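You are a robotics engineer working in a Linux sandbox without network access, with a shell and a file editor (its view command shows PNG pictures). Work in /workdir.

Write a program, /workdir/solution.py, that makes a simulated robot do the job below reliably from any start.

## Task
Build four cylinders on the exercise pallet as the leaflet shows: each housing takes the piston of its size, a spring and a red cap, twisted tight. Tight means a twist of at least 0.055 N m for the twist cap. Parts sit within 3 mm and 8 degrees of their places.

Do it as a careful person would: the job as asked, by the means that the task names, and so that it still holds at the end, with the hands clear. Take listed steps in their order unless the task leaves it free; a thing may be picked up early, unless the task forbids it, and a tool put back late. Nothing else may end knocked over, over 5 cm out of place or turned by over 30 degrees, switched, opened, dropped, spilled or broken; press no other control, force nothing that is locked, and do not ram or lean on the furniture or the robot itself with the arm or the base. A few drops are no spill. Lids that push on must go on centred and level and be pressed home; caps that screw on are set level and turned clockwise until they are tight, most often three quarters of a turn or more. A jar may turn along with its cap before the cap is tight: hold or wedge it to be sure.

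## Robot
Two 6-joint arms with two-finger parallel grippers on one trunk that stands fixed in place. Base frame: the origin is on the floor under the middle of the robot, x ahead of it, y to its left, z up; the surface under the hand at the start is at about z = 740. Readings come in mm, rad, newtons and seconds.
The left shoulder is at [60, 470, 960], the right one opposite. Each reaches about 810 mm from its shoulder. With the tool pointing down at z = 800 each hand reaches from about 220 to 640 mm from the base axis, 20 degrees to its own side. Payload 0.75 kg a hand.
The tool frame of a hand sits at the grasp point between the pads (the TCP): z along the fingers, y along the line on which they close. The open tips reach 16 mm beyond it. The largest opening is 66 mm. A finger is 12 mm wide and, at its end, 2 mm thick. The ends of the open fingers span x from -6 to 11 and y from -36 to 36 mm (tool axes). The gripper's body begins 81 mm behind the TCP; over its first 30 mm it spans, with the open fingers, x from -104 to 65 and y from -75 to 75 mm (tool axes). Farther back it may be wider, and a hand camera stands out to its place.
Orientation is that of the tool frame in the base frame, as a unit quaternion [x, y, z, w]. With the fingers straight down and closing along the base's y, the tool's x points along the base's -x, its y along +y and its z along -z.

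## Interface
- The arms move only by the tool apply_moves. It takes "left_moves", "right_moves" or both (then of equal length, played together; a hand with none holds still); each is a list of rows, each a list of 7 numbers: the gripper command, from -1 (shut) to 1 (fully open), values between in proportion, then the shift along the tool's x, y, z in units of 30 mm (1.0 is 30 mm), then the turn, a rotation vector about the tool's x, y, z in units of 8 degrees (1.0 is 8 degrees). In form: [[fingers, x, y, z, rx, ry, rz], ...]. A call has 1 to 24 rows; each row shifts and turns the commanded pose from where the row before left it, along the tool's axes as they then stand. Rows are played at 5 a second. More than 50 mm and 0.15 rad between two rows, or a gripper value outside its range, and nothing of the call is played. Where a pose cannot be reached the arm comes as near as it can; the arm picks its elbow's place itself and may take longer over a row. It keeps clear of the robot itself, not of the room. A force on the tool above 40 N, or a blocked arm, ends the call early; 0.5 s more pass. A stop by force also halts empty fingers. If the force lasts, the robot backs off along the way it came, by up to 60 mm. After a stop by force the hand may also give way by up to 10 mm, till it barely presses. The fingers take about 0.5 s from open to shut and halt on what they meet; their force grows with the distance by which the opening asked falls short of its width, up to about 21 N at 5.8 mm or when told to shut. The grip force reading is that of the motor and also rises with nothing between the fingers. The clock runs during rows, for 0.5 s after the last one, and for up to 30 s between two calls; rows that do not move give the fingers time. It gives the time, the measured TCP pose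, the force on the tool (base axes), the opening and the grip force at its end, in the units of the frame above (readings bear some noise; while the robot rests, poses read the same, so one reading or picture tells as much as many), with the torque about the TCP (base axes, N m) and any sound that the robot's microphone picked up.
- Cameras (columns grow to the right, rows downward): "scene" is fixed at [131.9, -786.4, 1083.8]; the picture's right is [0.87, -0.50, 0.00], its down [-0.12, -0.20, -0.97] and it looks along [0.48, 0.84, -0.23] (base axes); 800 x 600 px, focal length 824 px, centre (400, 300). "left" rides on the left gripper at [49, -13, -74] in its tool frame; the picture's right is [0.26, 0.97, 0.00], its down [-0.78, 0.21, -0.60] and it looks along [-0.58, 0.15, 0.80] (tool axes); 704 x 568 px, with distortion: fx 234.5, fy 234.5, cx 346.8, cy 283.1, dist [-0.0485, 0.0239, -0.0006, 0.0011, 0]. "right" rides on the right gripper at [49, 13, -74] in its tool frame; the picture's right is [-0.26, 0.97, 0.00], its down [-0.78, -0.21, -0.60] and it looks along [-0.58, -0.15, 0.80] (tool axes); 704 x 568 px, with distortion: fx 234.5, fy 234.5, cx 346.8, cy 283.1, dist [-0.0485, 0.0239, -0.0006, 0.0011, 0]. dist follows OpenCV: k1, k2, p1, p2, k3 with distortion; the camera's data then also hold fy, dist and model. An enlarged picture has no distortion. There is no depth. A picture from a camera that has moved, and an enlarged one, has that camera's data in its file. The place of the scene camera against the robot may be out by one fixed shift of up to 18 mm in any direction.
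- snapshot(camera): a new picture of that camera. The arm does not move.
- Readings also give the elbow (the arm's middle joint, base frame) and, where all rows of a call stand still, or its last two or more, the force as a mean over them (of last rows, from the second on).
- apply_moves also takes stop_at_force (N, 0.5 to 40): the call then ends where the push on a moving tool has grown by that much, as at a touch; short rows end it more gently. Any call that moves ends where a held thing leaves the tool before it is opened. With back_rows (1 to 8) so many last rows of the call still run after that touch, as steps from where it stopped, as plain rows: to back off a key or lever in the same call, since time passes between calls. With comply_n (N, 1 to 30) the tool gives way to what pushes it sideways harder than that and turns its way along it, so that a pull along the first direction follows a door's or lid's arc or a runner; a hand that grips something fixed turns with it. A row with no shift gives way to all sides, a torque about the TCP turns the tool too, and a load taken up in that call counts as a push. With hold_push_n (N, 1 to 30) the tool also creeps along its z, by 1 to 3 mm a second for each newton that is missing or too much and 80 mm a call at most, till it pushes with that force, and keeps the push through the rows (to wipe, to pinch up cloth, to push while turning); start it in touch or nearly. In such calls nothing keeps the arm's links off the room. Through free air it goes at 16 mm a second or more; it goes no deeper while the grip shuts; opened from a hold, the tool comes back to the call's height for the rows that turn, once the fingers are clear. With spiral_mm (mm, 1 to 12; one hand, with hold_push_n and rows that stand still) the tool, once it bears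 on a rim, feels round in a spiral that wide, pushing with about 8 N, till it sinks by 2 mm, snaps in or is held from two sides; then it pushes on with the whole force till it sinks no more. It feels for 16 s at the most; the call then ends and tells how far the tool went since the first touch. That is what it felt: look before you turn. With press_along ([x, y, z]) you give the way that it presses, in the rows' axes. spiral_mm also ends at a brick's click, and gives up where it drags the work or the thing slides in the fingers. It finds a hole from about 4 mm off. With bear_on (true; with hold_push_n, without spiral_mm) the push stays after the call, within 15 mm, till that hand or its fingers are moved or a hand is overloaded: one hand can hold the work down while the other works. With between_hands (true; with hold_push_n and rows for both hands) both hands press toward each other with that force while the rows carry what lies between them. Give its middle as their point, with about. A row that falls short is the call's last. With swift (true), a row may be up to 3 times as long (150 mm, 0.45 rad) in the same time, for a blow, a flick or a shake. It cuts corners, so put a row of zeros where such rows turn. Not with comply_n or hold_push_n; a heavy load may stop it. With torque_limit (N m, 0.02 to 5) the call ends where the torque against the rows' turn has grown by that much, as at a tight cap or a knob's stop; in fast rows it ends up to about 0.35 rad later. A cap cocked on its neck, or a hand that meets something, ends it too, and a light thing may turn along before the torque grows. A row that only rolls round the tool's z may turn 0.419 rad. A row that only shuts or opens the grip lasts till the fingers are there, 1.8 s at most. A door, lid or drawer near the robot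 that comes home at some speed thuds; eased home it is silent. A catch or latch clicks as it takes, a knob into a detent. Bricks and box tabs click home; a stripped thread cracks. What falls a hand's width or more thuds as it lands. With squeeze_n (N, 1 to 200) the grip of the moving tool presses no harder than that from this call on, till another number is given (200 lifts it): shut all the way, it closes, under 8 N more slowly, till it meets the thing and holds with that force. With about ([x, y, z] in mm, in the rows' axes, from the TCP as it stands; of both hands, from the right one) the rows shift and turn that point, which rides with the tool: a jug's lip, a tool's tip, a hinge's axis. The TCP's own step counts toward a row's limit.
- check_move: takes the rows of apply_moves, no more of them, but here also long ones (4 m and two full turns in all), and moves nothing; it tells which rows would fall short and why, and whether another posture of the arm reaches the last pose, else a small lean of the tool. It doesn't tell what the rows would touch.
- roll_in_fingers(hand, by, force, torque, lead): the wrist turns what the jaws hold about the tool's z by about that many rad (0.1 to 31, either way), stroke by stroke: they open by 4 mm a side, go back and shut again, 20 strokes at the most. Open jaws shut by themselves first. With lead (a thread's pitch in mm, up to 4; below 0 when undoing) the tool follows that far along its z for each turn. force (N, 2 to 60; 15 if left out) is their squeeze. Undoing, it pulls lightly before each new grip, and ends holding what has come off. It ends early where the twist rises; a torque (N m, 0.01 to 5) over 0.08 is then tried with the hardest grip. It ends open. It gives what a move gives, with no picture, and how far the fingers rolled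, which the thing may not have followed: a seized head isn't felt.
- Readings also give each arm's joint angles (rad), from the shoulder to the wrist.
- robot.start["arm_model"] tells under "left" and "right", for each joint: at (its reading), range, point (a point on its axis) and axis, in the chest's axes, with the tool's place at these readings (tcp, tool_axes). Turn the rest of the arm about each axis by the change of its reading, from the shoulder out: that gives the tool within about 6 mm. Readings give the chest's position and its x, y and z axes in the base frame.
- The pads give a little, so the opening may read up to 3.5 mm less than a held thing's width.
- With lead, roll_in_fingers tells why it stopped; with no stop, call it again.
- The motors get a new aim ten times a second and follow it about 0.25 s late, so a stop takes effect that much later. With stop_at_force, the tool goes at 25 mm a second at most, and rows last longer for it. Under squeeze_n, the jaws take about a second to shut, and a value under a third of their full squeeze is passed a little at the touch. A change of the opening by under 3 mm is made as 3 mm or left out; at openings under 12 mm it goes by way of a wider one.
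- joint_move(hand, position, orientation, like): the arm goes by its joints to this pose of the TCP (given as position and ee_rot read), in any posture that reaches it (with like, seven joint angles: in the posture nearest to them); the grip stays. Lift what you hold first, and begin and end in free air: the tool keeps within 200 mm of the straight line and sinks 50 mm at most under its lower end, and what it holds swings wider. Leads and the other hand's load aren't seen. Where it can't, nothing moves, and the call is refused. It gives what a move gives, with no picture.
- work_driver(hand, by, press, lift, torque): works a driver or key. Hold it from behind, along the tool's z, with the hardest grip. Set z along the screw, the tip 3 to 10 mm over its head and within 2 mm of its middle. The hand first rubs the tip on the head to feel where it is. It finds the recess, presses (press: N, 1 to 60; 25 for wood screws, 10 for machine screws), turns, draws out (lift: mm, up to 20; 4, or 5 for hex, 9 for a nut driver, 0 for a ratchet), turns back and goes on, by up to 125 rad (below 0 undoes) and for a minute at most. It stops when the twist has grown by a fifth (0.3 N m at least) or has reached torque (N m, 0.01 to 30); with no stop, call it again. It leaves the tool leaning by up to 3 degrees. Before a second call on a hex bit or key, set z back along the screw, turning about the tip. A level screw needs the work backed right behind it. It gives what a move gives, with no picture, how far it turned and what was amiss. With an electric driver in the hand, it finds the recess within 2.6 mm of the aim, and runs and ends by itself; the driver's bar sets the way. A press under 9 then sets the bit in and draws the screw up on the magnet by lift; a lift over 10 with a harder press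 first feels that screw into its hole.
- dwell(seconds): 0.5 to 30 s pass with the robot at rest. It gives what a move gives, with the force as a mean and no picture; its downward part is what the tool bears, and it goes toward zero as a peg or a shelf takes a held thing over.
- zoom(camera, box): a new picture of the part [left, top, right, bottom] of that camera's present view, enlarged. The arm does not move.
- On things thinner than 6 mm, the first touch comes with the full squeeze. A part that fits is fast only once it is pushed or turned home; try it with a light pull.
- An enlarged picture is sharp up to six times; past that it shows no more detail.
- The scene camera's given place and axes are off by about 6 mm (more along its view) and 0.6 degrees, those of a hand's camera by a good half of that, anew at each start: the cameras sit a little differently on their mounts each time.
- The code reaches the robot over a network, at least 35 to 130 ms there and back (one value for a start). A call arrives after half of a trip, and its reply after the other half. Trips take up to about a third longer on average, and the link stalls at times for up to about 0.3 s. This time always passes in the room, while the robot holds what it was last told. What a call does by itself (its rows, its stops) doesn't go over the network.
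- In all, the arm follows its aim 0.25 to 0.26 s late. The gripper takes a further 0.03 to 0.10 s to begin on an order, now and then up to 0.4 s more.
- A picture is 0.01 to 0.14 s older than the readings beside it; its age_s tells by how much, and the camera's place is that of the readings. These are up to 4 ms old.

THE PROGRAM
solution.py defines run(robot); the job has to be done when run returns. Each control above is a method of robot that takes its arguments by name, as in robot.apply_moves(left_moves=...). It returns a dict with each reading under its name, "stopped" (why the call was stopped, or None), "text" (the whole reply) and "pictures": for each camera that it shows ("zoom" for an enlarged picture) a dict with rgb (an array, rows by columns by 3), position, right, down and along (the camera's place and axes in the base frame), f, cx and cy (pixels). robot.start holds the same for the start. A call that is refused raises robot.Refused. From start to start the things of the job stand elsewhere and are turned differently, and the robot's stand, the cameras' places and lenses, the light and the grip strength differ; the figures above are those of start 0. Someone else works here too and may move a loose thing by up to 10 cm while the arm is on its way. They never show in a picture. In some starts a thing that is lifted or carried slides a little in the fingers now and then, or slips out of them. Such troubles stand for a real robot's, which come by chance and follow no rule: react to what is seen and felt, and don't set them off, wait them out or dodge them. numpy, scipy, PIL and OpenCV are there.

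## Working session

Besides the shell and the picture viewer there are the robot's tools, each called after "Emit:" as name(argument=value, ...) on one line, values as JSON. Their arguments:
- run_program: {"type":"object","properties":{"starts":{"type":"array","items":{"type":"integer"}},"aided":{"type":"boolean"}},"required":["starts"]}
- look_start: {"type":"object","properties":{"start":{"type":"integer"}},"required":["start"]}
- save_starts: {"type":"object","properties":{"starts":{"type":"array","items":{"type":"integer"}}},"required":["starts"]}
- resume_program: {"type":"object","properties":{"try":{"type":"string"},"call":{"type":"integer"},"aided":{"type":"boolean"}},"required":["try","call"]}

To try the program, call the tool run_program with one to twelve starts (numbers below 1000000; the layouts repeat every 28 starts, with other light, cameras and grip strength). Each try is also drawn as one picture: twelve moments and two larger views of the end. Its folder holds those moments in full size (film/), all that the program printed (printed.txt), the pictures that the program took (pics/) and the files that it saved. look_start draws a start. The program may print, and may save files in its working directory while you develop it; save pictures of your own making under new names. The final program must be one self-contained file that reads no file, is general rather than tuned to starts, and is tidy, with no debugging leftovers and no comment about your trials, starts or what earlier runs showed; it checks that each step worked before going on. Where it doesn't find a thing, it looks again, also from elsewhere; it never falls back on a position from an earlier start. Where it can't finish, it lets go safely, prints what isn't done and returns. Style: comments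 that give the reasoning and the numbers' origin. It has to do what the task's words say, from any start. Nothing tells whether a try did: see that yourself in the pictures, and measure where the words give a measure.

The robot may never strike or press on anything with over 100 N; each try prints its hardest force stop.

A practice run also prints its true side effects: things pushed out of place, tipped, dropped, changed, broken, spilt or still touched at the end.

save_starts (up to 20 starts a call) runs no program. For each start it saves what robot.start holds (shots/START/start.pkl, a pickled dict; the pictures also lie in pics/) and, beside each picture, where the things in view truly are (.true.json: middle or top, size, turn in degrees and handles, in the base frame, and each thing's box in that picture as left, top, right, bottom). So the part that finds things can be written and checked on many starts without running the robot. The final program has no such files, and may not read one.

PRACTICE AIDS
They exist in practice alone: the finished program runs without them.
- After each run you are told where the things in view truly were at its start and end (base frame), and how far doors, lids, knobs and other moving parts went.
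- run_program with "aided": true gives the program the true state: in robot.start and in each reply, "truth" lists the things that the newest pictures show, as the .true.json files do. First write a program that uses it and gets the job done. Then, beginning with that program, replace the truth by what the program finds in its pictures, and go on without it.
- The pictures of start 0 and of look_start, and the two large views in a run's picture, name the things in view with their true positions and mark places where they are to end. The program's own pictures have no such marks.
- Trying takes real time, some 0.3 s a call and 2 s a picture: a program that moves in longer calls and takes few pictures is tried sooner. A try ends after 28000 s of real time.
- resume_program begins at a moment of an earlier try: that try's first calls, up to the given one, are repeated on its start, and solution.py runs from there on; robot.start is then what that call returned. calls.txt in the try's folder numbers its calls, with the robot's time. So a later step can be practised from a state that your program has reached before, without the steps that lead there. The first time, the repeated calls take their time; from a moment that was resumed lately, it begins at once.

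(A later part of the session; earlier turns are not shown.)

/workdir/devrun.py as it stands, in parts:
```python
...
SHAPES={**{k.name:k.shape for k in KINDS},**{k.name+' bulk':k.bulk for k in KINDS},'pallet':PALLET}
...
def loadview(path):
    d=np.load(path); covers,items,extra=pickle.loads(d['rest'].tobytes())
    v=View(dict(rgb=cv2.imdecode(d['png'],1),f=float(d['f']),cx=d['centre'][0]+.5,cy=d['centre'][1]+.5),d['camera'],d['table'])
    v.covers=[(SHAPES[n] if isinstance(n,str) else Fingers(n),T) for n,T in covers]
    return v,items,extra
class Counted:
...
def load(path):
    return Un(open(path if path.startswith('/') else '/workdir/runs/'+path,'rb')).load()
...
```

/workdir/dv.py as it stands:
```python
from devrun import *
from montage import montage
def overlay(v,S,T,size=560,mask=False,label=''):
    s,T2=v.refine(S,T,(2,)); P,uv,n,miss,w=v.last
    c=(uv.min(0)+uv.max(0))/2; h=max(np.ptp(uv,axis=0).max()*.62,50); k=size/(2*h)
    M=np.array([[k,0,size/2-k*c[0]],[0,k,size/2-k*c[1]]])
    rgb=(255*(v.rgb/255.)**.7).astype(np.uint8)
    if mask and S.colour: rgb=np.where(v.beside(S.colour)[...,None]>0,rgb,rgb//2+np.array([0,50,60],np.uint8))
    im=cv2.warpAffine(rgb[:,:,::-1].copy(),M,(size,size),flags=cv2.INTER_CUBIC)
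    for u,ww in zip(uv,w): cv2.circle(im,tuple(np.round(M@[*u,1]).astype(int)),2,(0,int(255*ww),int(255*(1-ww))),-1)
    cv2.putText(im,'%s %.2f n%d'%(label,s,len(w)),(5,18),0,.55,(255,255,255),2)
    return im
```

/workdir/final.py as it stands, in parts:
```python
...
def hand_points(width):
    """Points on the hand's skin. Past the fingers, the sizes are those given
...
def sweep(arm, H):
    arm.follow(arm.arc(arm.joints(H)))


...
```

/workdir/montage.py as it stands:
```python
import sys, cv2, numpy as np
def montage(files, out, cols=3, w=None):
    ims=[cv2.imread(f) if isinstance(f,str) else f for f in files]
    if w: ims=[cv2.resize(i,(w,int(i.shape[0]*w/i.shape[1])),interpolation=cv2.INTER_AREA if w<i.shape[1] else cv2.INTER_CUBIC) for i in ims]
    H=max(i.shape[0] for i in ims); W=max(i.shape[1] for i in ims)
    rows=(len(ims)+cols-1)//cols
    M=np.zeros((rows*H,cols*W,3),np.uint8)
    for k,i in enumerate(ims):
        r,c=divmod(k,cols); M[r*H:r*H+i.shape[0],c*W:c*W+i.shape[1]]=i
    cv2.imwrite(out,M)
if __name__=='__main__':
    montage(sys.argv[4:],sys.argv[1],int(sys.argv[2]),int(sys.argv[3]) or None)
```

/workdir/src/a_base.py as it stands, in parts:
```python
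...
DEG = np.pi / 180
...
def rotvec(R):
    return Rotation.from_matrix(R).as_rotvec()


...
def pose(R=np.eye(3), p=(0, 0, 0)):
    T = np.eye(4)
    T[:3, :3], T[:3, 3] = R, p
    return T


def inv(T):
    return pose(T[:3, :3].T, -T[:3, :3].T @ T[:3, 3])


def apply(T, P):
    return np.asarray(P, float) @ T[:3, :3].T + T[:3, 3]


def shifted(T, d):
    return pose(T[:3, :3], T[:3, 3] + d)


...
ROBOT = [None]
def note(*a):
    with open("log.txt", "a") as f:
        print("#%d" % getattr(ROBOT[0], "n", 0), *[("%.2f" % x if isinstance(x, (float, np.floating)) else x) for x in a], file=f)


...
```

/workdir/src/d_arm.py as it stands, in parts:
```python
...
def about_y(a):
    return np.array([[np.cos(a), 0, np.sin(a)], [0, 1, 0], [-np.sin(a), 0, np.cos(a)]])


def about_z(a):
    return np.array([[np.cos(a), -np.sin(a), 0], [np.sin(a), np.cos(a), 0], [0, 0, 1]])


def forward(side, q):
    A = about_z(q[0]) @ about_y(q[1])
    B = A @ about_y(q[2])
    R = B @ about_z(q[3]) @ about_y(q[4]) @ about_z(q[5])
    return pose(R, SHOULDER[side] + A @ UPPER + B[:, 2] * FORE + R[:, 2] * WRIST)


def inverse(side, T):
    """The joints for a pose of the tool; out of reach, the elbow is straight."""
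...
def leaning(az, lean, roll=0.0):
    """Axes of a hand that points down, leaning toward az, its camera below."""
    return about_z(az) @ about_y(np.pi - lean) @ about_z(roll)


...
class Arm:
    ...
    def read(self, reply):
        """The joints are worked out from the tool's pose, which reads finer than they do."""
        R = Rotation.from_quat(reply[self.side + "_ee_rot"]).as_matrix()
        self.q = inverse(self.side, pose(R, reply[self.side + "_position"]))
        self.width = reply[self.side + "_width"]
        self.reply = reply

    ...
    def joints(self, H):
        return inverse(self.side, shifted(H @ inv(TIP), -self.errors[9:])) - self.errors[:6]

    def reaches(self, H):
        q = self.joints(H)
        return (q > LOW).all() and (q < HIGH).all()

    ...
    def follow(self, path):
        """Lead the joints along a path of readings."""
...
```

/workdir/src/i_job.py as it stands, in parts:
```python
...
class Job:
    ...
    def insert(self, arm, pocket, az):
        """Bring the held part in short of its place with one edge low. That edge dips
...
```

```bash
cd /workdir; python3 - <<'E'
import pickle,glob
s=pickle.load(open(glob.glob('/workdir/shots/*/start.pkl')[0],'rb'))
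m=s['arm_model']['left']; print(m.keys() if isinstance(m,dict) else type(m)); print(str(m)[:1200])
E
grep -A12 "^#17[0-9] =====\|^#18[0-9] =====" runs/046_start114/log.txt | cut -c1-150 | head -5; grep "^#18[0-9] \|^#19[0-2] " runs/046_start114/log.txt | cut -c1-150
cat > e47.py <<'E'
from devrun import *
def tx(r): return ' | '.join(l for l in r['text'].split('\n') if not l.startswith(('left_','right_','chest','time_s')))[:600]
def work(job):
    arm=job.arms[0]; rb=arm.robot
    sweep(arm,arm.home)
    def go(q,tag):
        q=np.array(q)
        path=arm.arc(q); aims=[forward('left',p) for p in path]
        step=inv(arm.aim)@aims[-1]
        r=rb.check_move(left_moves=[[1.,*map(float,step[:3,3]/30),*map(float,rotvec(step[:3,:3])/(8*DEG))]]); note(tag,'CHECK',tx(r),[k for k in r])
        try: arm.follow(path)
        except Mishap as m: note('mishap',m)
        note(tag,tx(arm.reply),[k for k in arm.reply if not k.startswith(('left_','right_','chest'))],'q',arm.q*1000,arm.reply['left_joint angles'])
    go([-.2,.3,2.,.3,.8,-2.9],'a'); go([-.2,.3,2.,.3,.8,-3.13],'b'); go([-.2,.3,2.,.3,.8,-2.5],'c'); go([-.2,.3,2.,.3,.8,0],'d')
    arm.aim=forward('left',arm.q)
    go([-1.2,.6,1.5,.7,1.1,.9],'e'); go([-1.4,.7,1.5,.8,1.1,1.1],'f'); go([-1.,.5,1.5,.3,1.1,.5],'g')
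E
cat > solution.py <<'E'
import sys; sys.path.insert(0,'/workdir')
import devrun,e47
def run(robot):
    rb=devrun.Counted(robot); job=devrun.Job(rb); devrun.a_base.ROBOT[0]=rb; e47.work(job)
E
```

```text
dict_keys(['at', 'range', 'point', 'axis', 'slides', 'tcp', 'tool_axes'])
{'at': [0.58486, 0.15499, 0.0, 1.44426, 0.0, 1.55614, 0.58154], 'range': [[-3.05433, 3.05433], [-1.81514, 1.22173], [0.0, 0.0], [0.03491, 3.10669], [-3.05433, 3.05433], [-1.8326, 2.19911], [-3.05433, 3.05433]], 'point': [[60.0, 470.0, -48.0], [60.0, 470.0, 0.0], [60.0, 470.0, 0.0], [147.7, 412.0, 287.2], [314.4, 301.6, 281.5], [397.7, 246.4, 278.7], [396.5, 247.2, 173.9]], 'axis': [[0.0, 0.0, -1.0], [0.5521, 0.8338, 0.0], [0.0, 0.0, 0.0], [0.5521, 0.8338, 0.0], [-0.8335, 0.5519, 0.0284], [0.5521, 0.8338, 0.0001], [0.0115, -0.0077, 0.9999]], 'slides': [False, False, False, False, False, False, False], 'tcp': [395.5, 247.9, 79.0], 'tool_axes': [[-0.9999, 0.0025, 0.0107], [0.0026, 1.0, 0.0077], [-0.0107, 0.0077, -0.9999]]}
#182   set down 0.40 tilt 103.20
#184   travel left [336.   49.7 910.5] lift 0 rows 21 q [-1.   0.4  1.4  0.   1.1  0.1]
#187   recognise blue piston 0.66 [334.   29.4 748. ] tilt 105.41 low 740.75 tint 1.00
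#187  grasp left cost 18.27 lean 40.41 pitch 65.00 way [ 0.5 -0.4 -1. ] open 24.50
#187   travel left [310.7  44.5 786.2] lift 0 rows 23 q [-1.3  0.8  1.5  0.9  1.1  1.1]
#188 LAG left [-56.6  50.1  13.6 127.9  -3.1 177.3] [-1.3  0.7  1.5  0.7  1.1  0.9]
#189   watch blue piston 0.62 moved [-0.4 -1.3 -2.5] tilt 108.97 low 737.56
#190 LAG left [-56.7  36.8  53.8 141.6 -31.3 150.2] [-1.3  0.9  1.3  0.8  1.2  0.9]
#191     home [-3.6  8.8 25.2]
#192     home [-3.5  8.7 25.1]
```

Emit:
run_program(starts=[114], aided=true)

```text
start 114: the program ran to its end; ended at 33 s after 18 calls; force stops 0; side effects: none; picture: runs/047_start114/film.png
truly, at the start (base frame, mm): narrow housing middle [467.0, 232.0, 760.0], turned -71.0 degrees; narrow piston middle [621.0, 329.0, 760.0], turned 71.0 degrees; piston spring middle [646.0, -358.0, 756.0], turned -17.0 degrees; wide housing middle [645.0, 200.0, 760.0], turned 97.0 degrees; wide piston middle [453.0, 423.0, 755.0], turned -127.0 degrees; piston spring middle [476.0, -188.0, 756.0], turned -70.0 degrees; wide housing middle [452.0, 307.0, 757.0], turned 48.0 degrees; wide piston middle [589.0, 133.0, 747.0], turned 16.0 degrees; piston spring middle [495.0, -289.0, 756.0], turned -100.0 degrees; wide housing middle [671.0, 272.0, 759.0], turned -4.0 degrees; wide piston middle [621.0, 276.0, 760.0], turned -168.0 degrees; piston spring middle [457.0, -351.0, 756.0], turned -36.0 degrees; twist cap middle [599.0, -134.0, 762.0], turned -91.0 degrees; twist cap middle [598.0, -204.0, 762.0], turned -66.0 degrees; twist cap middle [597.0, -274.0, 762.0], turned -41.0 degrees; twist cap middle [595.0, -343.0, 762.0], turned -16.0 degrees
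truly, at the end (base frame, mm): narrow housing middle [467.0, 232.0, 760.0], turned -71.0 degrees; narrow piston middle [621.0, 329.0, 760.0], turned 71.0 degrees; piston spring middle [646.0, -358.0, 756.0], turned -17.0 degrees; wide housing middle [645.0, 200.0, 760.0], turned 97.0 degrees; wide piston middle [453.0, 423.0, 755.0], turned -127.0 degrees; piston spring middle [476.0, -188.0, 756.0], turned -70.0 degrees; wide housing middle [452.0, 307.0, 757.0], turned 48.0 degrees; wide piston middle [589.0, 133.0, 747.0], turned 16.0 degrees; piston spring middle [495.0, -289.0, 756.0], turned -100.0 degrees; wide housing middle [671.0, 272.0, 759.0], turned -4.0 degrees; wide piston middle [621.0, 276.0, 760.0], turned -168.0 degrees; piston spring middle [457.0, -351.0, 756.0], turned -36.0 degrees; twist cap middle [599.0, -134.0, 762.0], turned -91.0 degrees; twist cap middle [598.0, -204.0, 762.0], turned -66.0 degrees; twist cap middle [597.0, -274.0, 762.0], turned -41.0 degrees; twist cap middle [595.0, -343.0, 762.0], turned -16.0 degrees
```

```bash
cd /workdir; cut -c1-700 runs/047_start114/log.txt
```

```text
#2 a CHECK every row is in reach ['stopped', 'text', 'every row is in reach', 'truth', 'pictures']
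#4 a left joints allow a turn about the tool's z of: [5.934, -0.175] ['stopped', 'text', 'time_s', "left joints allow a turn about the tool's z of", 'truth', 'pictures'] q [ -202.7   302.7  1995.3   289.1   800.  -2890.8] [0.202, 0.302, 0.0, 1.997, -0.288, 0.799, 2.89]
#5 b CHECK every row is in reach ['stopped', 'text', 'every row is in reach', 'truth', 'pictures']
#6 LAG left [-11.    9.5  -0.8  30.9   2.5 -78.6] [-0.2  0.3  2.   0.3  0.8 -3.1]
#6 b left joints allow a turn about the tool's z of: [6.109, 0.0] ['stopped', 'text', 'time_s', "left joints allow a turn about the tool's z of", 'truth', 'pictures'] q [ -189.    290.5  2000.8   269.1   797.5 -3051.4] [0.188, 0.291, 0.0, 2.0, -0.269, 0.798, 3.051]
#7 c CHECK every row is in reach ['stopped', 'text', 'every row is in reach', 'truth', 'pictures']
#8 LAG left [ -6.9   0.3  -5.5  25.5  -1.7 -70.1] [-0.2  0.3  2.   0.3  0.8 -2.4]
#8 c left joints allow a turn about the tool's z of: [5.411, -0.524] ['stopped', 'text', 'time_s', "left joints allow a turn about the tool's z of", 'truth', 'pictures'] q [ -193.1   299.7  2005.5   274.5   801.7 -2429.9] [0.192, 0.3, 0.0, 2.005, -0.274, 0.801, 2.428]
#9 d CHECK every row is in reach ['stopped', 'text', 'every row is in reach', 'truth', 'pictures']
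#11 LAG left [ -3.3  -5.5  10.6  23.    7.  -67.9] [-0.2  0.3  2.   0.3  0.8  0.1]
#11 d left joints allow a turn about the tool's z of: [2.967, -3.142] ['stopped', 'text', 'time_s', "left joints allow a turn about the tool's z of", 'truth', 'pictures'] q [-196.7  305.5 1989.4  277.   793.    67.9] [0.197, 0.305, 0.0, 1.988, -0.276, 0.796, -0.07]
#12 e CHECK every row is in reach ['stopped', 'text', 'every row is in reach', 'truth', 'pictures']
#14 e left joints allow a turn about the tool's z of: [2.094, -3.84] ['stopped', 'text', 'time_s', "left joints allow a turn about the tool's z of", 'truth', 'pictures'] q [-1201.9   613.7  1496.    723.8  1106.2   883.1] [1.201, 0.613, 0.0, 1.496, -0.724, 1.107, -0.885]
#15 f CHECK left hand would fall short: row 1 (row 1: the arm would meet the robot's body; short by 18.0 mm and 0.087 rad; no clear posture reaches the last pose from here; it does with the tool turned by [-0.175, 0.157, -0.122] rad about the base axes) ['stopped', 'text', 'left hand would fall short', 'truth', 'pictures']
#16 LAG left [-64.3  19.2  -6.6   5.2  -2.6  76.7] [-1.3  0.7  1.5  0.8  1.1  1. ]
#16 f left hand out of reach, approached as far as the arm can: row 5 (row 5: the arm would meet the robot's body; short by 13.0 mm and 0.07 rad) | left joints allow a turn about the tool's z of: [1.92, -4.014] ['stopped', 'text', 'time_s', 'left hand out of reach, approached as far as the arm can', "left joints allow a turn about the tool's z of", 'truth', 'pictures'] q [-1335.7   680.8  1506.6   794.8  1102.6  1023.3] [1.337, 0.681, 0.0, 1.506, -0.798, 1.103, -1.023]
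#17 g CHECK every row is in reach ['stopped', 'text', 'every row is in reach', 'truth', 'pictures']
#18 LAG left [-70.7  70.1 -82.6  13.3  74.1  78. ] [-0.9  0.4  1.6  0.3  1.   0.4]
#18 g left joints allow a turn about the tool's z of: [2.618, -3.491] ['stopped', 'text', 'time_s', "left joints allow a turn about the tool's z of", 'truth', 'pictures'] q [-929.3  429.9 1582.6  286.7 1025.9  422. ] [0.929, 0.431, 0.0, 1.581, -0.286, 1.028, -0.426]
```

```bash
cd /workdir; cat > e48.py <<'E'
from devrun import *
def work(job):
    arm=job.arms[0]; rb=arm.robot; rng=np.random.default_rng(1)
    sweep(job.arms[1],job.arms[1].home); sweep(arm,arm.home)
    arm.follow(arm.arc(np.array([-.9,.4,1.6,0,1.1,0])))
    # does joint_move set the commanded pose to the one given?
    for k in range(2):
        T=arm.aim=shifted(arm.aim,[3,-4,6]); j=arm.reply['left_joint angles']
        r=rb.joint_move(hand='left',position=T[:3,3].tolist(),orientation=Rotation.from_matrix(T[:3,:3]).as_quat().tolist(),like=j); arm.read(r)
        note('jm',r['time_s'],(inverse('left',T)-arm.q)*1e3,r['text'][-200:].replace('\n','|'))
        for q in ([-.8,.5,1.5,.1,1.2,.1],[-.9,.4,1.6,0,1.1,0]):
            arm.follow(arm.arc(np.array(q))); note((inverse('left',arm.aim)-arm.q)*1e3)
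    out=[]
    while len(out)<420:
        p=rng.uniform([230,-250,745],[450,450,930]); az=rng.uniform(-np.pi,np.pi)
        H=pose(leaning(az,rng.uniform(0,55)*DEG,rng.choice([0,0,np.pi])+rng.normal()*.5),p); q=arm.joints(H)
        if not arm.reaches(H) or abs(q[5])>2.8 or abs(q[3])>2: continue
        T=forward('left',q); W=T[:3,3]-T[:3,2]*WRIST
        if W[0]>260 and rng.random()<.85: continue
        step=inv(arm.aim)@T
        r=rb.check_move(left_moves=[[1.,*map(float,step[:3,3]/30),*map(float,rotvec(step[:3,:3])/(8*DEG))]])
        out.append((q,r['text']))
    pickle.dump(out,open('body.pkl','wb'))
E
sed -i 's/e47/e48/g' solution.py; python3 -c "import e48"; cat > t49.py <<'E'
from dv import *
ims=[]
for f in ['046_start115/x0260_watch','046_start115/x0258_rec','046_start116/x0252_watch','046_start116/x0250_rec','046_start116/x0187_seated','046_start116/x0190_seated']:
    g=glob.glob('runs/'+f+'*.npz') or sorted(glob.glob('runs/'+f[:17]+'*'+f[18:]+'*.npz'))
    if not g: print('no',f); continue
    v,items,e=loadview(g[-1]); ims.append(overlay(v,SHAPES[items[0][0]],items[0][1],420,label=g[-1][-22:]))
cv2.imwrite('v/m.png',np.vstack([np.hstack((ims+[ims[0]*0]*6)[k:k+3]) for k in (0,3)]))
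E
python3 t49.py; grep "^#25[0-9] \|^#260 " runs/046_start115/log.txt | cut -c1-130;  grep "^#24[5-9] \|^#25[0-2] \|^#1[78][0-9] \|^#19[01] " runs/046_start116/log.txt | grep -v travel | cut -c1-130
```

```text
#250   travel left [620.5 420.2 904.7] lift 0 rows 9 q [-0.1  0.7  1.1  0.   1.2  0.1]
#253   recognise blue piston 0.75 [585.2 467.8 749.6] tilt 99.15 low 741.30 tint 1.00
#253   travel left [575.8 482.7 904.7] lift 0 rows 4 q [0.  0.5 1.4 0.  1.1 0.1]
#256   recognise blue piston 0.69 [584.3 468.1 753.4] tilt 99.64 low 745.12 tint 1.00
#257   recognise blue piston 0.54 [591.8 520.3 765.7] tilt 103.04 low 758.31 tint 0.12
#258   recognise blue piston 0.42 [649.3 537.3 744.7] tilt 102.31 low 736.97 tint 0.38
#258  grasp left cost 11.11 lean 44.64 pitch 55.00 way [ 0.6  0.2 -1. ] open 24.50
#258   travel left [560.4 464.3 792.1] lift 0 rows 21 q [ 0.3  0.9  1.3 -0.8  1.3 -0.9]
#260   watch blue piston 0.00 moved [-0.5  1.5  7.8] tilt 99.64 low 752.97
#260 MISHAP the blue piston is not where it was
#170   shut miss [ 0.5 -0.3  1.6] w 7.10
#174   held 0.68 slid [-0.2 -0.1  0.2] swung 1.33 pitch 28.54 w 7.10 y -0.27
#175     housing 0.77 [ 0.3 -1.2  0.6] n 306
#177     home [ 0.2 -0.7 -0.3]
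#177     lower [-2.6 -1.  26.4] push 0.00
#178     lower [-2.4 -0.9 24.2] push -0.19
#179     lower [-0.7  0.3 22.3] push -0.10
#180     lower [-0.6  0.3 20.4] push 0.02
#181     lower [ 0.6  0.3 18.6] push 0.21
#182     lower [ 0.2  0.3 17.1] push 0.30
#183   held 0.53 slid [-0.  0.  0.] swung 0.00 pitch 28.54 w 7.10 y -0.27
#183   down [ 0.2  0.3 17.1] spare 1.91 tilt [8.5 0. ]
#186     housing 0.75 [ 0.6 -1.4  0.8] n 389
#187  seated? brass piston False 0.31 [ 0.1 -1.1  1.5] tilt 0.00
#189     housing 0.75 [ 1.1 -1.7  0.8] n 388
#190  seated? brass piston True 0.38 [ 1.3 -1.1  1.7] tilt 0.00
#190 ===== 1 far right t 284 real 337
#247   recognise blue piston 0.77 [561.2 478.  749.2] tilt 105.48 low 741.95 tint 1.00
#248   recognise blue piston 0.24 [528.5 632.  670.4] tilt 34.11 low 654.99 tint 0.04
#249   recognise blue piston 0.54 [579.5 528.8 765.8] tilt 101.69 low 758.19 tint 0.12
#250   recognise blue piston 0.41 [631.2 542.6 754.3] tilt 100.56 low 746.22 tint 0.32
#250  grasp left cost 21.32 lean 45.48 pitch 60.00 way [ 0.6  0.2 -1. ] open 24.50
#252   watch blue piston 0.00 moved [-0.3  1.5  7.9] tilt 105.48 low 749.80
#252 MISHAP the blue piston is not where it wasTraceback (most recent call last):
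  File "/workdir/t49.py", line 6, in <module>
    v,items,e=loadview(g[-1]); ims.append(overlay(v,SHAPES[items[0][0]],items[0][1],420,label=g[-1][-22:]))
                                          ~~~~~~~^^^^^^^^^^^^^^^^^^^^^^^^^^^^^^^^^^^^^^^^^^^^^^^^^^^^^^^^^
  File "/workdir/dv.py", line 4, in overlay
    s,T2=v.refine(S,T,(2,)); P,uv,n,miss,w=v.last
                                           ^^^^^^
AttributeError: 'View' object has no attribute 'last'
```

Emit:
run_program(starts=[114], aided=true)

```text
start 114: the program ran to its end; ended at 42 s after 429 calls; force stops 0; side effects: none; picture: runs/048_start114/film.png
truly, at the start (base frame, mm): narrow housing middle [467.0, 232.0, 760.0], turned -71.0 degrees; narrow piston middle [621.0, 329.0, 760.0], turned 71.0 degrees; piston spring middle [646.0, -358.0, 756.0], turned -17.0 degrees; wide housing middle [645.0, 200.0, 760.0], turned 97.0 degrees; wide piston middle [453.0, 423.0, 755.0], turned -127.0 degrees; piston spring middle [476.0, -188.0, 756.0], turned -70.0 degrees; wide housing middle [452.0, 307.0, 757.0], turned 48.0 degrees; wide piston middle [589.0, 133.0, 747.0], turned 16.0 degrees; piston spring middle [495.0, -289.0, 756.0], turned -100.0 degrees; wide housing middle [671.0, 272.0, 759.0], turned -4.0 degrees; wide piston middle [621.0, 276.0, 760.0], turned -168.0 degrees; piston spring middle [457.0, -351.0, 756.0], turned -36.0 degrees; twist cap middle [599.0, -134.0, 762.0], turned -91.0 degrees; twist cap middle [598.0, -204.0, 762.0], turned -66.0 degrees; twist cap middle [597.0, -274.0, 762.0], turned -41.0 degrees; twist cap middle [595.0, -343.0, 762.0], turned -16.0 degrees
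truly, at the end (base frame, mm): narrow housing middle [467.0, 232.0, 760.0], turned -71.0 degrees; narrow piston middle [621.0, 329.0, 760.0], turned 71.0 degrees; piston spring middle [646.0, -358.0, 756.0], turned -17.0 degrees; wide housing middle [645.0, 200.0, 760.0], turned 97.0 degrees; piston spring middle [476.0, -188.0, 756.0], turned -70.0 degrees; wide housing middle [452.0, 307.0, 757.0], turned 48.0 degrees; wide piston middle [589.0, 133.0, 747.0], turned 16.0 degrees; piston spring middle [495.0, -289.0, 756.0], turned -100.0 degrees; wide housing middle [671.0, 272.0, 759.0], turned -4.0 degrees; wide piston middle [621.0, 276.0, 760.0], turned -168.0 degrees; piston spring middle [457.0, -351.0, 756.0], turned -36.0 degrees; twist cap middle [599.0, -134.0, 762.0], turned -91.0 degrees; twist cap middle [598.0, -204.0, 762.0], turned -66.0 degrees; twist cap middle [597.0, -274.0, 762.0], turned -41.0 degrees; twist cap middle [595.0, -343.0, 762.0], turned -16.0 degrees; exercise pallet middle [520.0, 35.0, 772.0], turned -90.0 degrees
```

View /workdir/v/m.png

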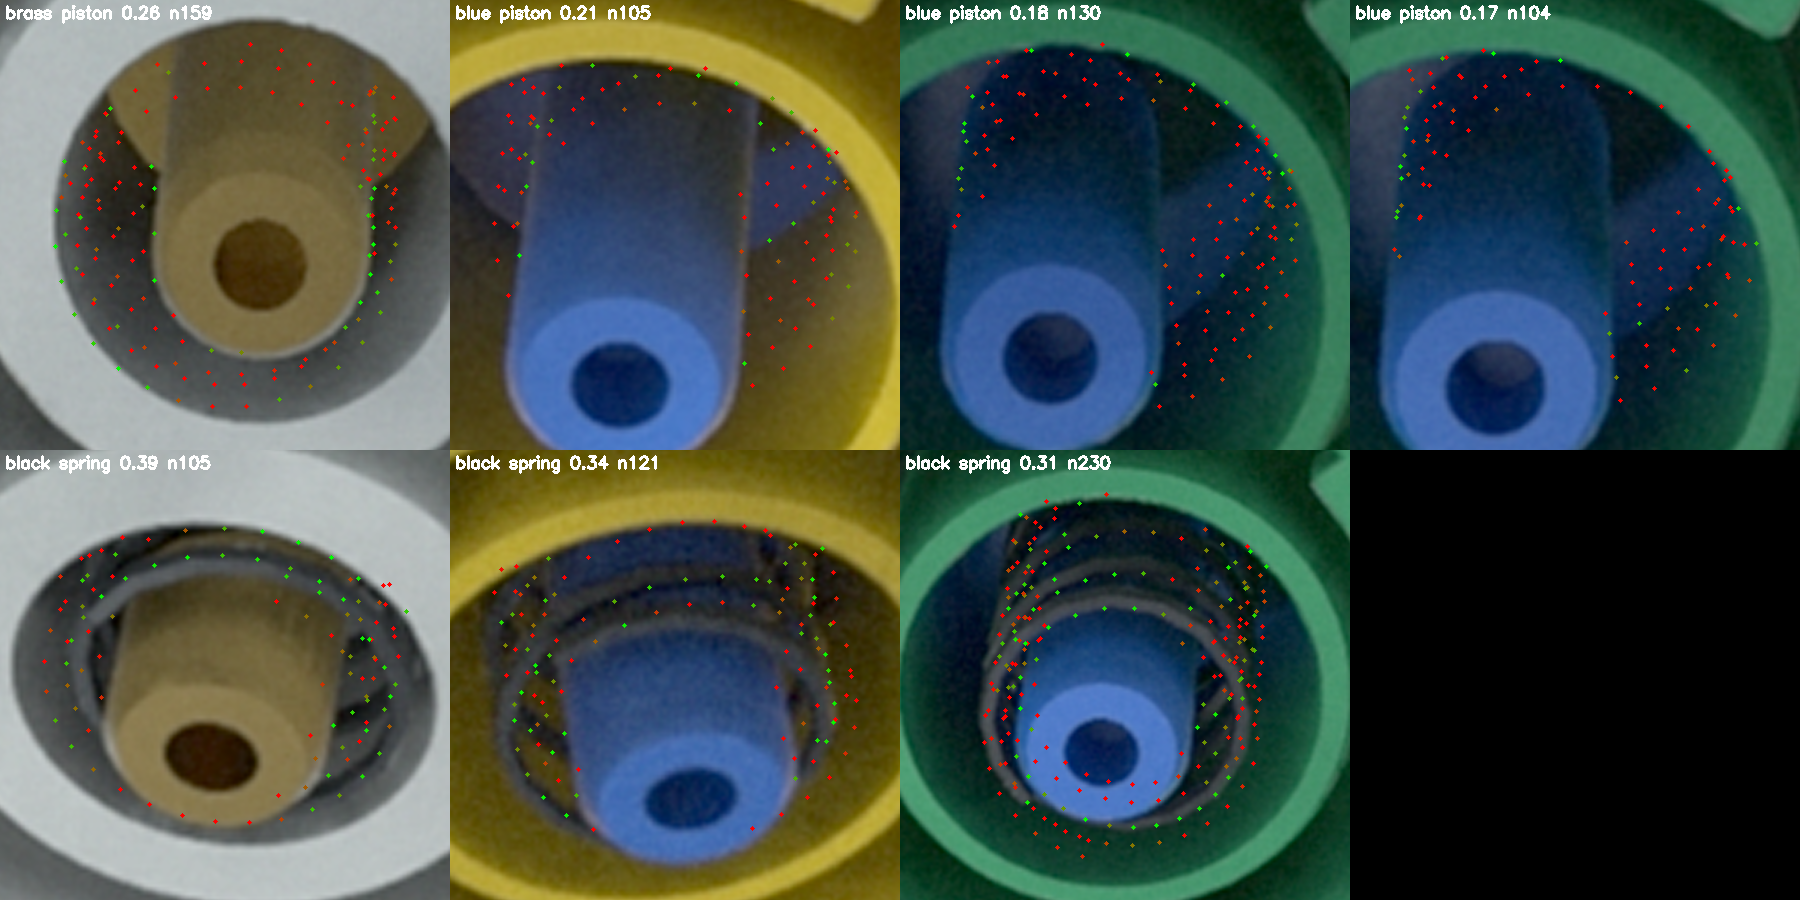

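```bash
cd /workdir; cut -c1-250 runs/048_start114/log.txt; python3 - <<'E'
from dv import *
ims=[cv2.resize(cv2.imread(f),(500,400)) for f in ['runs/046_start115/x0260_watch.jpg','runs/046_start116/x0252_watch.jpg','runs/046_start116/x0187_seated.jpg','runs/046_start116/x0190_seated.jpg']]
cv2.imwrite('v/m.png',np.vstack([np.hstack(ims[:2]),np.hstack(ims[2:])]))
out=pickle.load(open('runs/048_start114/body.pkl','rb'))
import collections,re
print(collections.Counter(re.sub(r'[-\d.]+','#',t)[:150] for q,t in out).most_common(8))
E
```

```text
#4 jm 9.30 [ -2.8  -4.6 -16.8   0.8   3.4   1.1] ight_joint angles: [0.476, -0.07, 0.0, 2.138, 0.007, 1.056, 0.468]|right_elbow: [94.1, -451.9, 1263.1]|chest position: [0.1, 0.1, 960.0]|chest axes: [[1.0, 0.0, 0.0], [0.0, 1.0, 0.0], [0.0, 0.0, 1.0]]
#5 [  1.8  -7.5 -10.9   3.8  -0.8   2.2]
#6 [  0.2 -31.9   2.3  -6.   -8.4  -1.4]
#7 jm 13.20 [  0.3 -23.6 -14.7  -5.9   0.3  -1.5] ight_joint angles: [0.476, -0.07, 0.0, 2.138, 0.007, 1.056, 0.468]|right_elbow: [94.1, -451.9, 1263.1]|chest position: [0.1, 0.1, 960.0]|chest axes: [[1.0, 0.0, 0.0], [0.0, 1.0, 0.0], [0.0, 0.0, 1.0]]
#8 [  1.4  -3.3 -15.7  -0.1   4.5   6.2]
#9 [ -3.2 -29.2  -1.7  -0.7  -3.3  -6.8]
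[('every row is in reach', 363), ("left hand would fall short: row # (row #: the arm would meet the robot's body; short by # mm and # rad; no clear posture reaches the last pose from he", 36), ('left hand would fall short: row # (row #: joint # at its end (# is at the shoulder); short by # mm and # rad; another posture of the arm reaches the l', 17), ("left hand would fall short: row # (row #: the arm can't take that pose from this posture; short by # mm and # rad; another posture of the arm reaches ", 2), ('left hand would fall short: row # (row #: joint # at its end (# is at the shoulder); short by # mm and # rad; no clear posture reaches the last pose f', 1), ("left hand would fall short: row # (row #: the arm can't take that pose from this posture; short by # mm and # rad; no clear posture reaches the last p", 1)]
```

View /workdir/v/m.png

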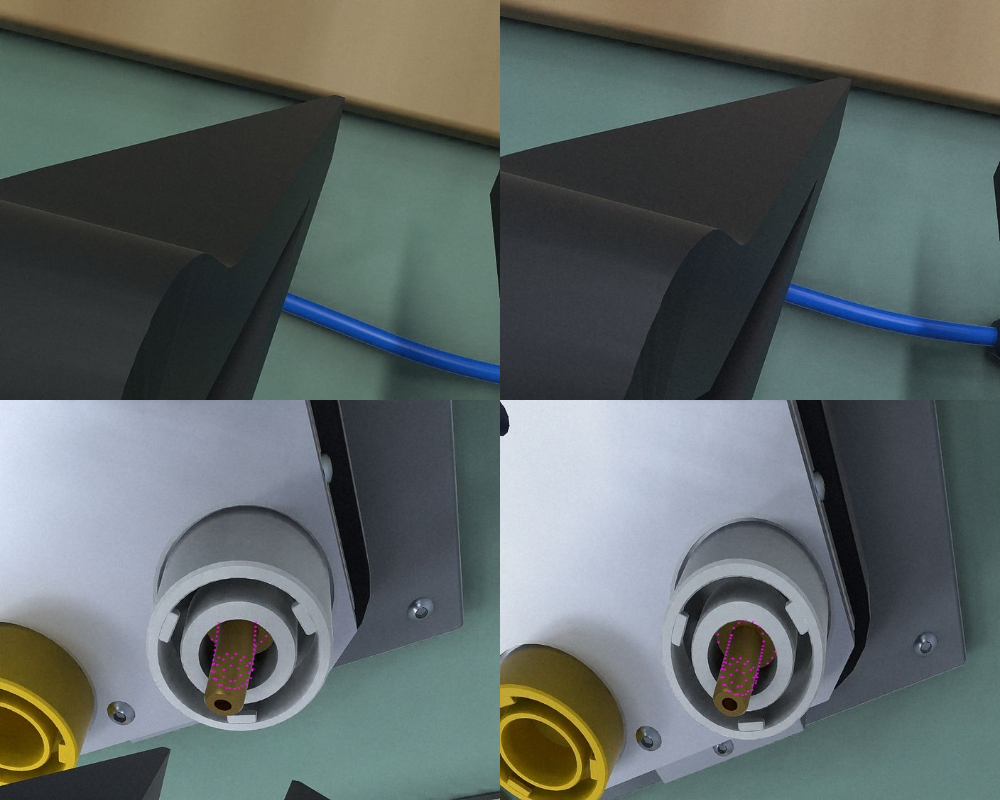

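```bash
cd /workdir; python3 - <<'E'
from dv import *
out=pickle.load(open('runs/048_start114/body.pkl','rb'))
rows=[]
for q,t in out:
    if 'joint' in t[:70] or "can't" in t: continue
    T=forward('left',q); W=T[:3,3]-T[:3,2]*WRIST; E=SHOULDER['left']+about_z(q[0])@about_y(q[1])@UPPER
    rows.append(('body' in t,q,W,E,T[:3,3],float(t.split('short by ')[1].split()[0]) if 'body' in t else 0))
for b,q,W,E,p,s in sorted(rows,key=lambda r:r[1][0])[:75]:
    print('X' if b else '.','%.2f'%q[0],W.astype(int),E.astype(int),p.astype(int),int(s))
print([(round(r[1][0],2),r[2].astype(int),r[5]) for r in sorted(rows,key=lambda r:r[1][0])[75:] if r[0]])
E
```

```text
X -1.53 [ 80 -66 892] [  70  181 1060] [ 231 -108  768] 92
X -1.53 [ 73 174 916] [  68  278 1198] [235 167 800] 38
X -1.51 [ 85  45 911] [  74  229 1147] [234  11 782] 67
X -1.51 [  95 -108  958] [  78  177 1046] [221 -25 827] 40
X -1.50 [ 91   4 946] [  76  227 1146] [228 -54 812] 19
X -1.50 [ 100 -112  929] [  80  171 1023] [ 224 -168  782] 76
. -1.50 [ 101  -78 1078] [  79  216 1129] [226 -97 923] 0
. -1.48 [ 108  -48 1065] [  81  236 1155] [262 -29 939] 0
. -1.47 [ 111  -49 1033] [  84  227 1144] [ 255 -125  916] 0
. -1.46 [ 124  -97 1008] [  91  191 1081] [ 279 -130  888] 0
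. -1.46 [ 117  -29 1031] [  86  240 1159] [246 -63 882] 0
. -1.45 [  96  154 1060] [  70  382 1252] [222 144 905] 0
X -1.45 [ 75 335 904] [  82  281 1199] [231 344 780] 110
X -1.45 [116 -10 939] [  89  218 1131] [226  39 781] 33
X -1.45 [104  99 961] [  82  280 1199] [239 125 816] 19
X -1.44 [ 137 -110  929] [  99  172 1019] [279 -36 810] 45
. -1.43 [ 133  -57 1038] [  94  223 1137] [273 -92 901] 0
X -1.42 [144 -93 968] [ 102  186 1067] [245 -49 801] 13
. -1.42 [ 135  -26 1009] [  95  234 1151] [ 228 -156  889] 0
. -1.40 [ 115  143 1051] [  77  367 1247] [240 118 898] 0
X -1.40 [144 -13 952] [ 103  221 1133] [243  22 782] 27
. -1.39 [119 136 998] [  85  325 1228] [256  77 865] 0
X -1.39 [139  28 944] [ 101  238 1155] [247  58 779] 27
. -1.39 [ 150  -20 1027] [ 101  243 1161] [300  -1 896] 0
. -1.39 [149 -10 998] [ 102  239 1156] [302 -66 882] 0
X -1.38 [169 -98 927] [ 116  178 1031] [242  38 801] 20
. -1.37 [ 169  -70 1027] [ 112  211 1114] [ 248 -139  858] 0
. -1.37 [128 137 980] [  91  313 1220] [241 149 816] 0
X -1.37 [154  10 962] [ 107  237 1152] [259 -77 816] 35
. -1.37 [ 151   24 1071] [  97  288 1203] [257  11 902] 0
. -1.36 [175 -74 967] [ 117  196 1083] [247  29 812] 0
X -1.36 [158   9 924] [ 112  222 1131] [241 140 798] 30
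. -1.36 [ 183  -97 1075] [ 119  196 1082] [ 308 -159  933] 0
. -1.35 [178 -68 974] [ 119  200 1092] [ 260 -171  823] 0
. -1.35 [ 186  -97 1038] [ 121  193 1075] [ 257 -177  869] 0
. -1.35 [ 188 -108 1010] [ 123  182 1044] [298 -83 846] 0
. -1.35 [ 178  -62 1032] [ 116  217 1122] [315   8 905] 0
. -1.35 [181 -74 970] [ 121  197 1083] [281 -87 798] 0
. -1.35 [115 223 992] [  81  374 1249] [255 290 867] 0
X -1.34 [175 -11 942] [ 120  219 1125] [250  70 776] 23
X -1.33 [ 93 335 928] [  95  327 1228] [223 400 791] 86
X -1.33 [195 -76 939] [ 129  189 1060] [ 248 -170  771] 26
. -1.33 [ 141  142 1028] [  90  349 1239] [228  15 901] 0
. -1.32 [ 181  -12 1030] [ 115  248 1163] [267  67 868] 0
. -1.32 [ 189  -39 1022] [ 121  228 1137] [274 -62 843] 0
. -1.32 [ 196  -64 1046] [ 124  217 1120] [290   4 884] 0
. -1.32 [ 167   55 1053] [ 103  301 1211] [261  33 877] 0
. -1.32 [ 166   62 1067] [ 101  312 1218] [231  12 884] 0
. -1.31 [202 -64 957] [ 132  198 1081] [329 -86 805] 0
. -1.31 [160  96 977] [ 108  288 1201] [239  28 807] 0
. -1.30 [ 182   21 1030] [ 114  269 1184] [306 -81 911] 0
. -1.30 [170  68 943] [ 118  256 1171] [274 174 810] 0
. -1.30 [ 207  -64 1119] [ 127  224 1129] [227 -49 921] 0
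. -1.30 [ 175   56 1025] [ 110  290 1202] [308 131 896] 0
. -1.29 [ 206  -36 1078] [ 125  242 1153] [267 -40 887] 0
. -1.29 [222 -88 978] [ 141  190 1053] [381 -73 859] 0
X -1.29 [214 -54 969] [ 137  206 1095] [ 260 -145  797] 23
. -1.28 [219 -68 892] [ 144  185 1033] [276  67 757] 0
. -1.28 [208 -27 991] [ 132  227 1131] [305  -1 819] 0
. -1.28 [ 222  -76 1044] [ 138  206 1094] [289 -49 857] 0
. -1.28 [ 204  -11 1109] [ 120  267 1181] [254  67 933] 0
. -1.27 [ 179   78 1035] [ 109  308 1214] [281  29 870] 0
. -1.27 [ 232  -93 1019] [ 145  191 1054] [ 275 -174  842] 0
. -1.27 [231 -89 929] [ 147  183 1021] [ 267 -204  770] 0
. -1.27 [ 180   81 1011] [ 112  298 1207] [290  24 855] 0
. -1.27 [212 -23 951] [ 138  217 1114] [330 -26 790] 0
. -1.27 [ 229  -77 1028] [ 142  203 1085] [318  21 879] 0
. -1.27 [197  25 966] [ 129  247 1157] [296 -78 828] 0
. -1.27 [218 -37 965] [ 139  214 1107] [ 272 -151  810] 0
. -1.27 [ 236  -90 1048] [ 146  195 1062] [239 -94 848] 0
. -1.26 [228 -58 999] [ 142  210 1099] [317  -4 828] 0
. -1.26 [ 224  -38 1076] [ 134  239 1146] [332 -34 908] 0
. -1.26 [231 -58 945] [ 147  199 1073] [362 -46 794] 0
. -1.26 [ 227  -44 1038] [ 138  227 1129] [346  56 913] 0
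. -1.25 [225 -35 950] [ 144  211 1100] [287 109 827] 0
[(np.float64(-1.23), array([221,  15, 964]), 24.0), (np.float64(-1.23), array([245, -50, 901]), 34.0), (np.float64(-1.2), array([239,   5, 983]), 4.0), (np.float64(-1.18), array([228,  59, 964]), 5.0), (np.float64(-1.17), array([181, 183, 973]), 6.0), (np.float64(-1.16), array([189, 170, 974]), 14.0), (np.float64(-1.15), array([127, 319, 940]), 71.0), (np.float64(-1.15), array([164, 237, 969]), 8.0), (np.float64(-1.14), array([119, 340, 920]), 91.0), (np.float64(-1.1), array([173, 248, 959]), 23.0), (np.float64(-1.06), array([204, 214, 955]), 26.0), (np.float64(-1.01), array([183, 272, 930]), 41.0), (np.float64(-0.92), array([175, 319, 952]), 39.0), (np.float64(-0.91), array([227, 256, 904]), 18.0), (np.float64(-0.56), array([170, 401, 991]), 47.0), (np.float64(0.6), array([217, 577, 965]), 103.0)]
```

```bash
cd /workdir; python3 - <<'E'
from dv import *
out=pickle.load(open('runs/048_start114/body.pkl','rb'))
rows=[]
for q,t in out:
    if 'joint' in t[:70] or "can't" in t: continue
    H=forward('left',q)@TIP; P=apply(H,hand_points(40)); i=P[:,0].argmin()
    rows.append((P[i],'body' in t,q,float(t.split('short by ')[1].split()[0]) if 'body' in t else 0,H[:3,3]))
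rows.sort(key=lambda r:r[0][0])
for lo in range(20,260,20):
    r=[x for x in rows if lo<=x[0][0]<lo+20]; print(lo,len(r),sum(x[1] for x in r),[(x[0].astype(int).tolist(),int(x[3])) for x in r if x[1]] if lo>=120 else '')
job=load('044_start17/ck_4_far_left.pkl')
for a in job.arms: print(apply(a.home,hand_points(66))[:,0].min())
H=forward('left',np.array([-1.3357,.6808,1.5066,.7948,1.1026,1.0233]))@TIP; P=apply(H,hand_points(24)); print(P[P[:,0].argmin()])
E
```

```text
20 5 5 
40 11 3 
60 8 4 
80 19 6 
100 25 6 
120 41 6 [([124, 209, 868], 6), ([125, 268, 933], 41), ([135, 42, 888], 5), ([136, 218, 854], 26), ([137, -49, 906], 24), ([137, -66, 956], 26)]
140 47 4 [([140, -28, 876], 23), ([142, 576, 870], 103), ([149, 332, 849], 18), ([155, -19, 865], 4)]
160 74 1 [([164, -130, 858], 34)]
180 45 0 []
200 22 0 []
220 11 0 []
240 14 0 []
265.0
265.0
[116.1  21.9 985.2]
```

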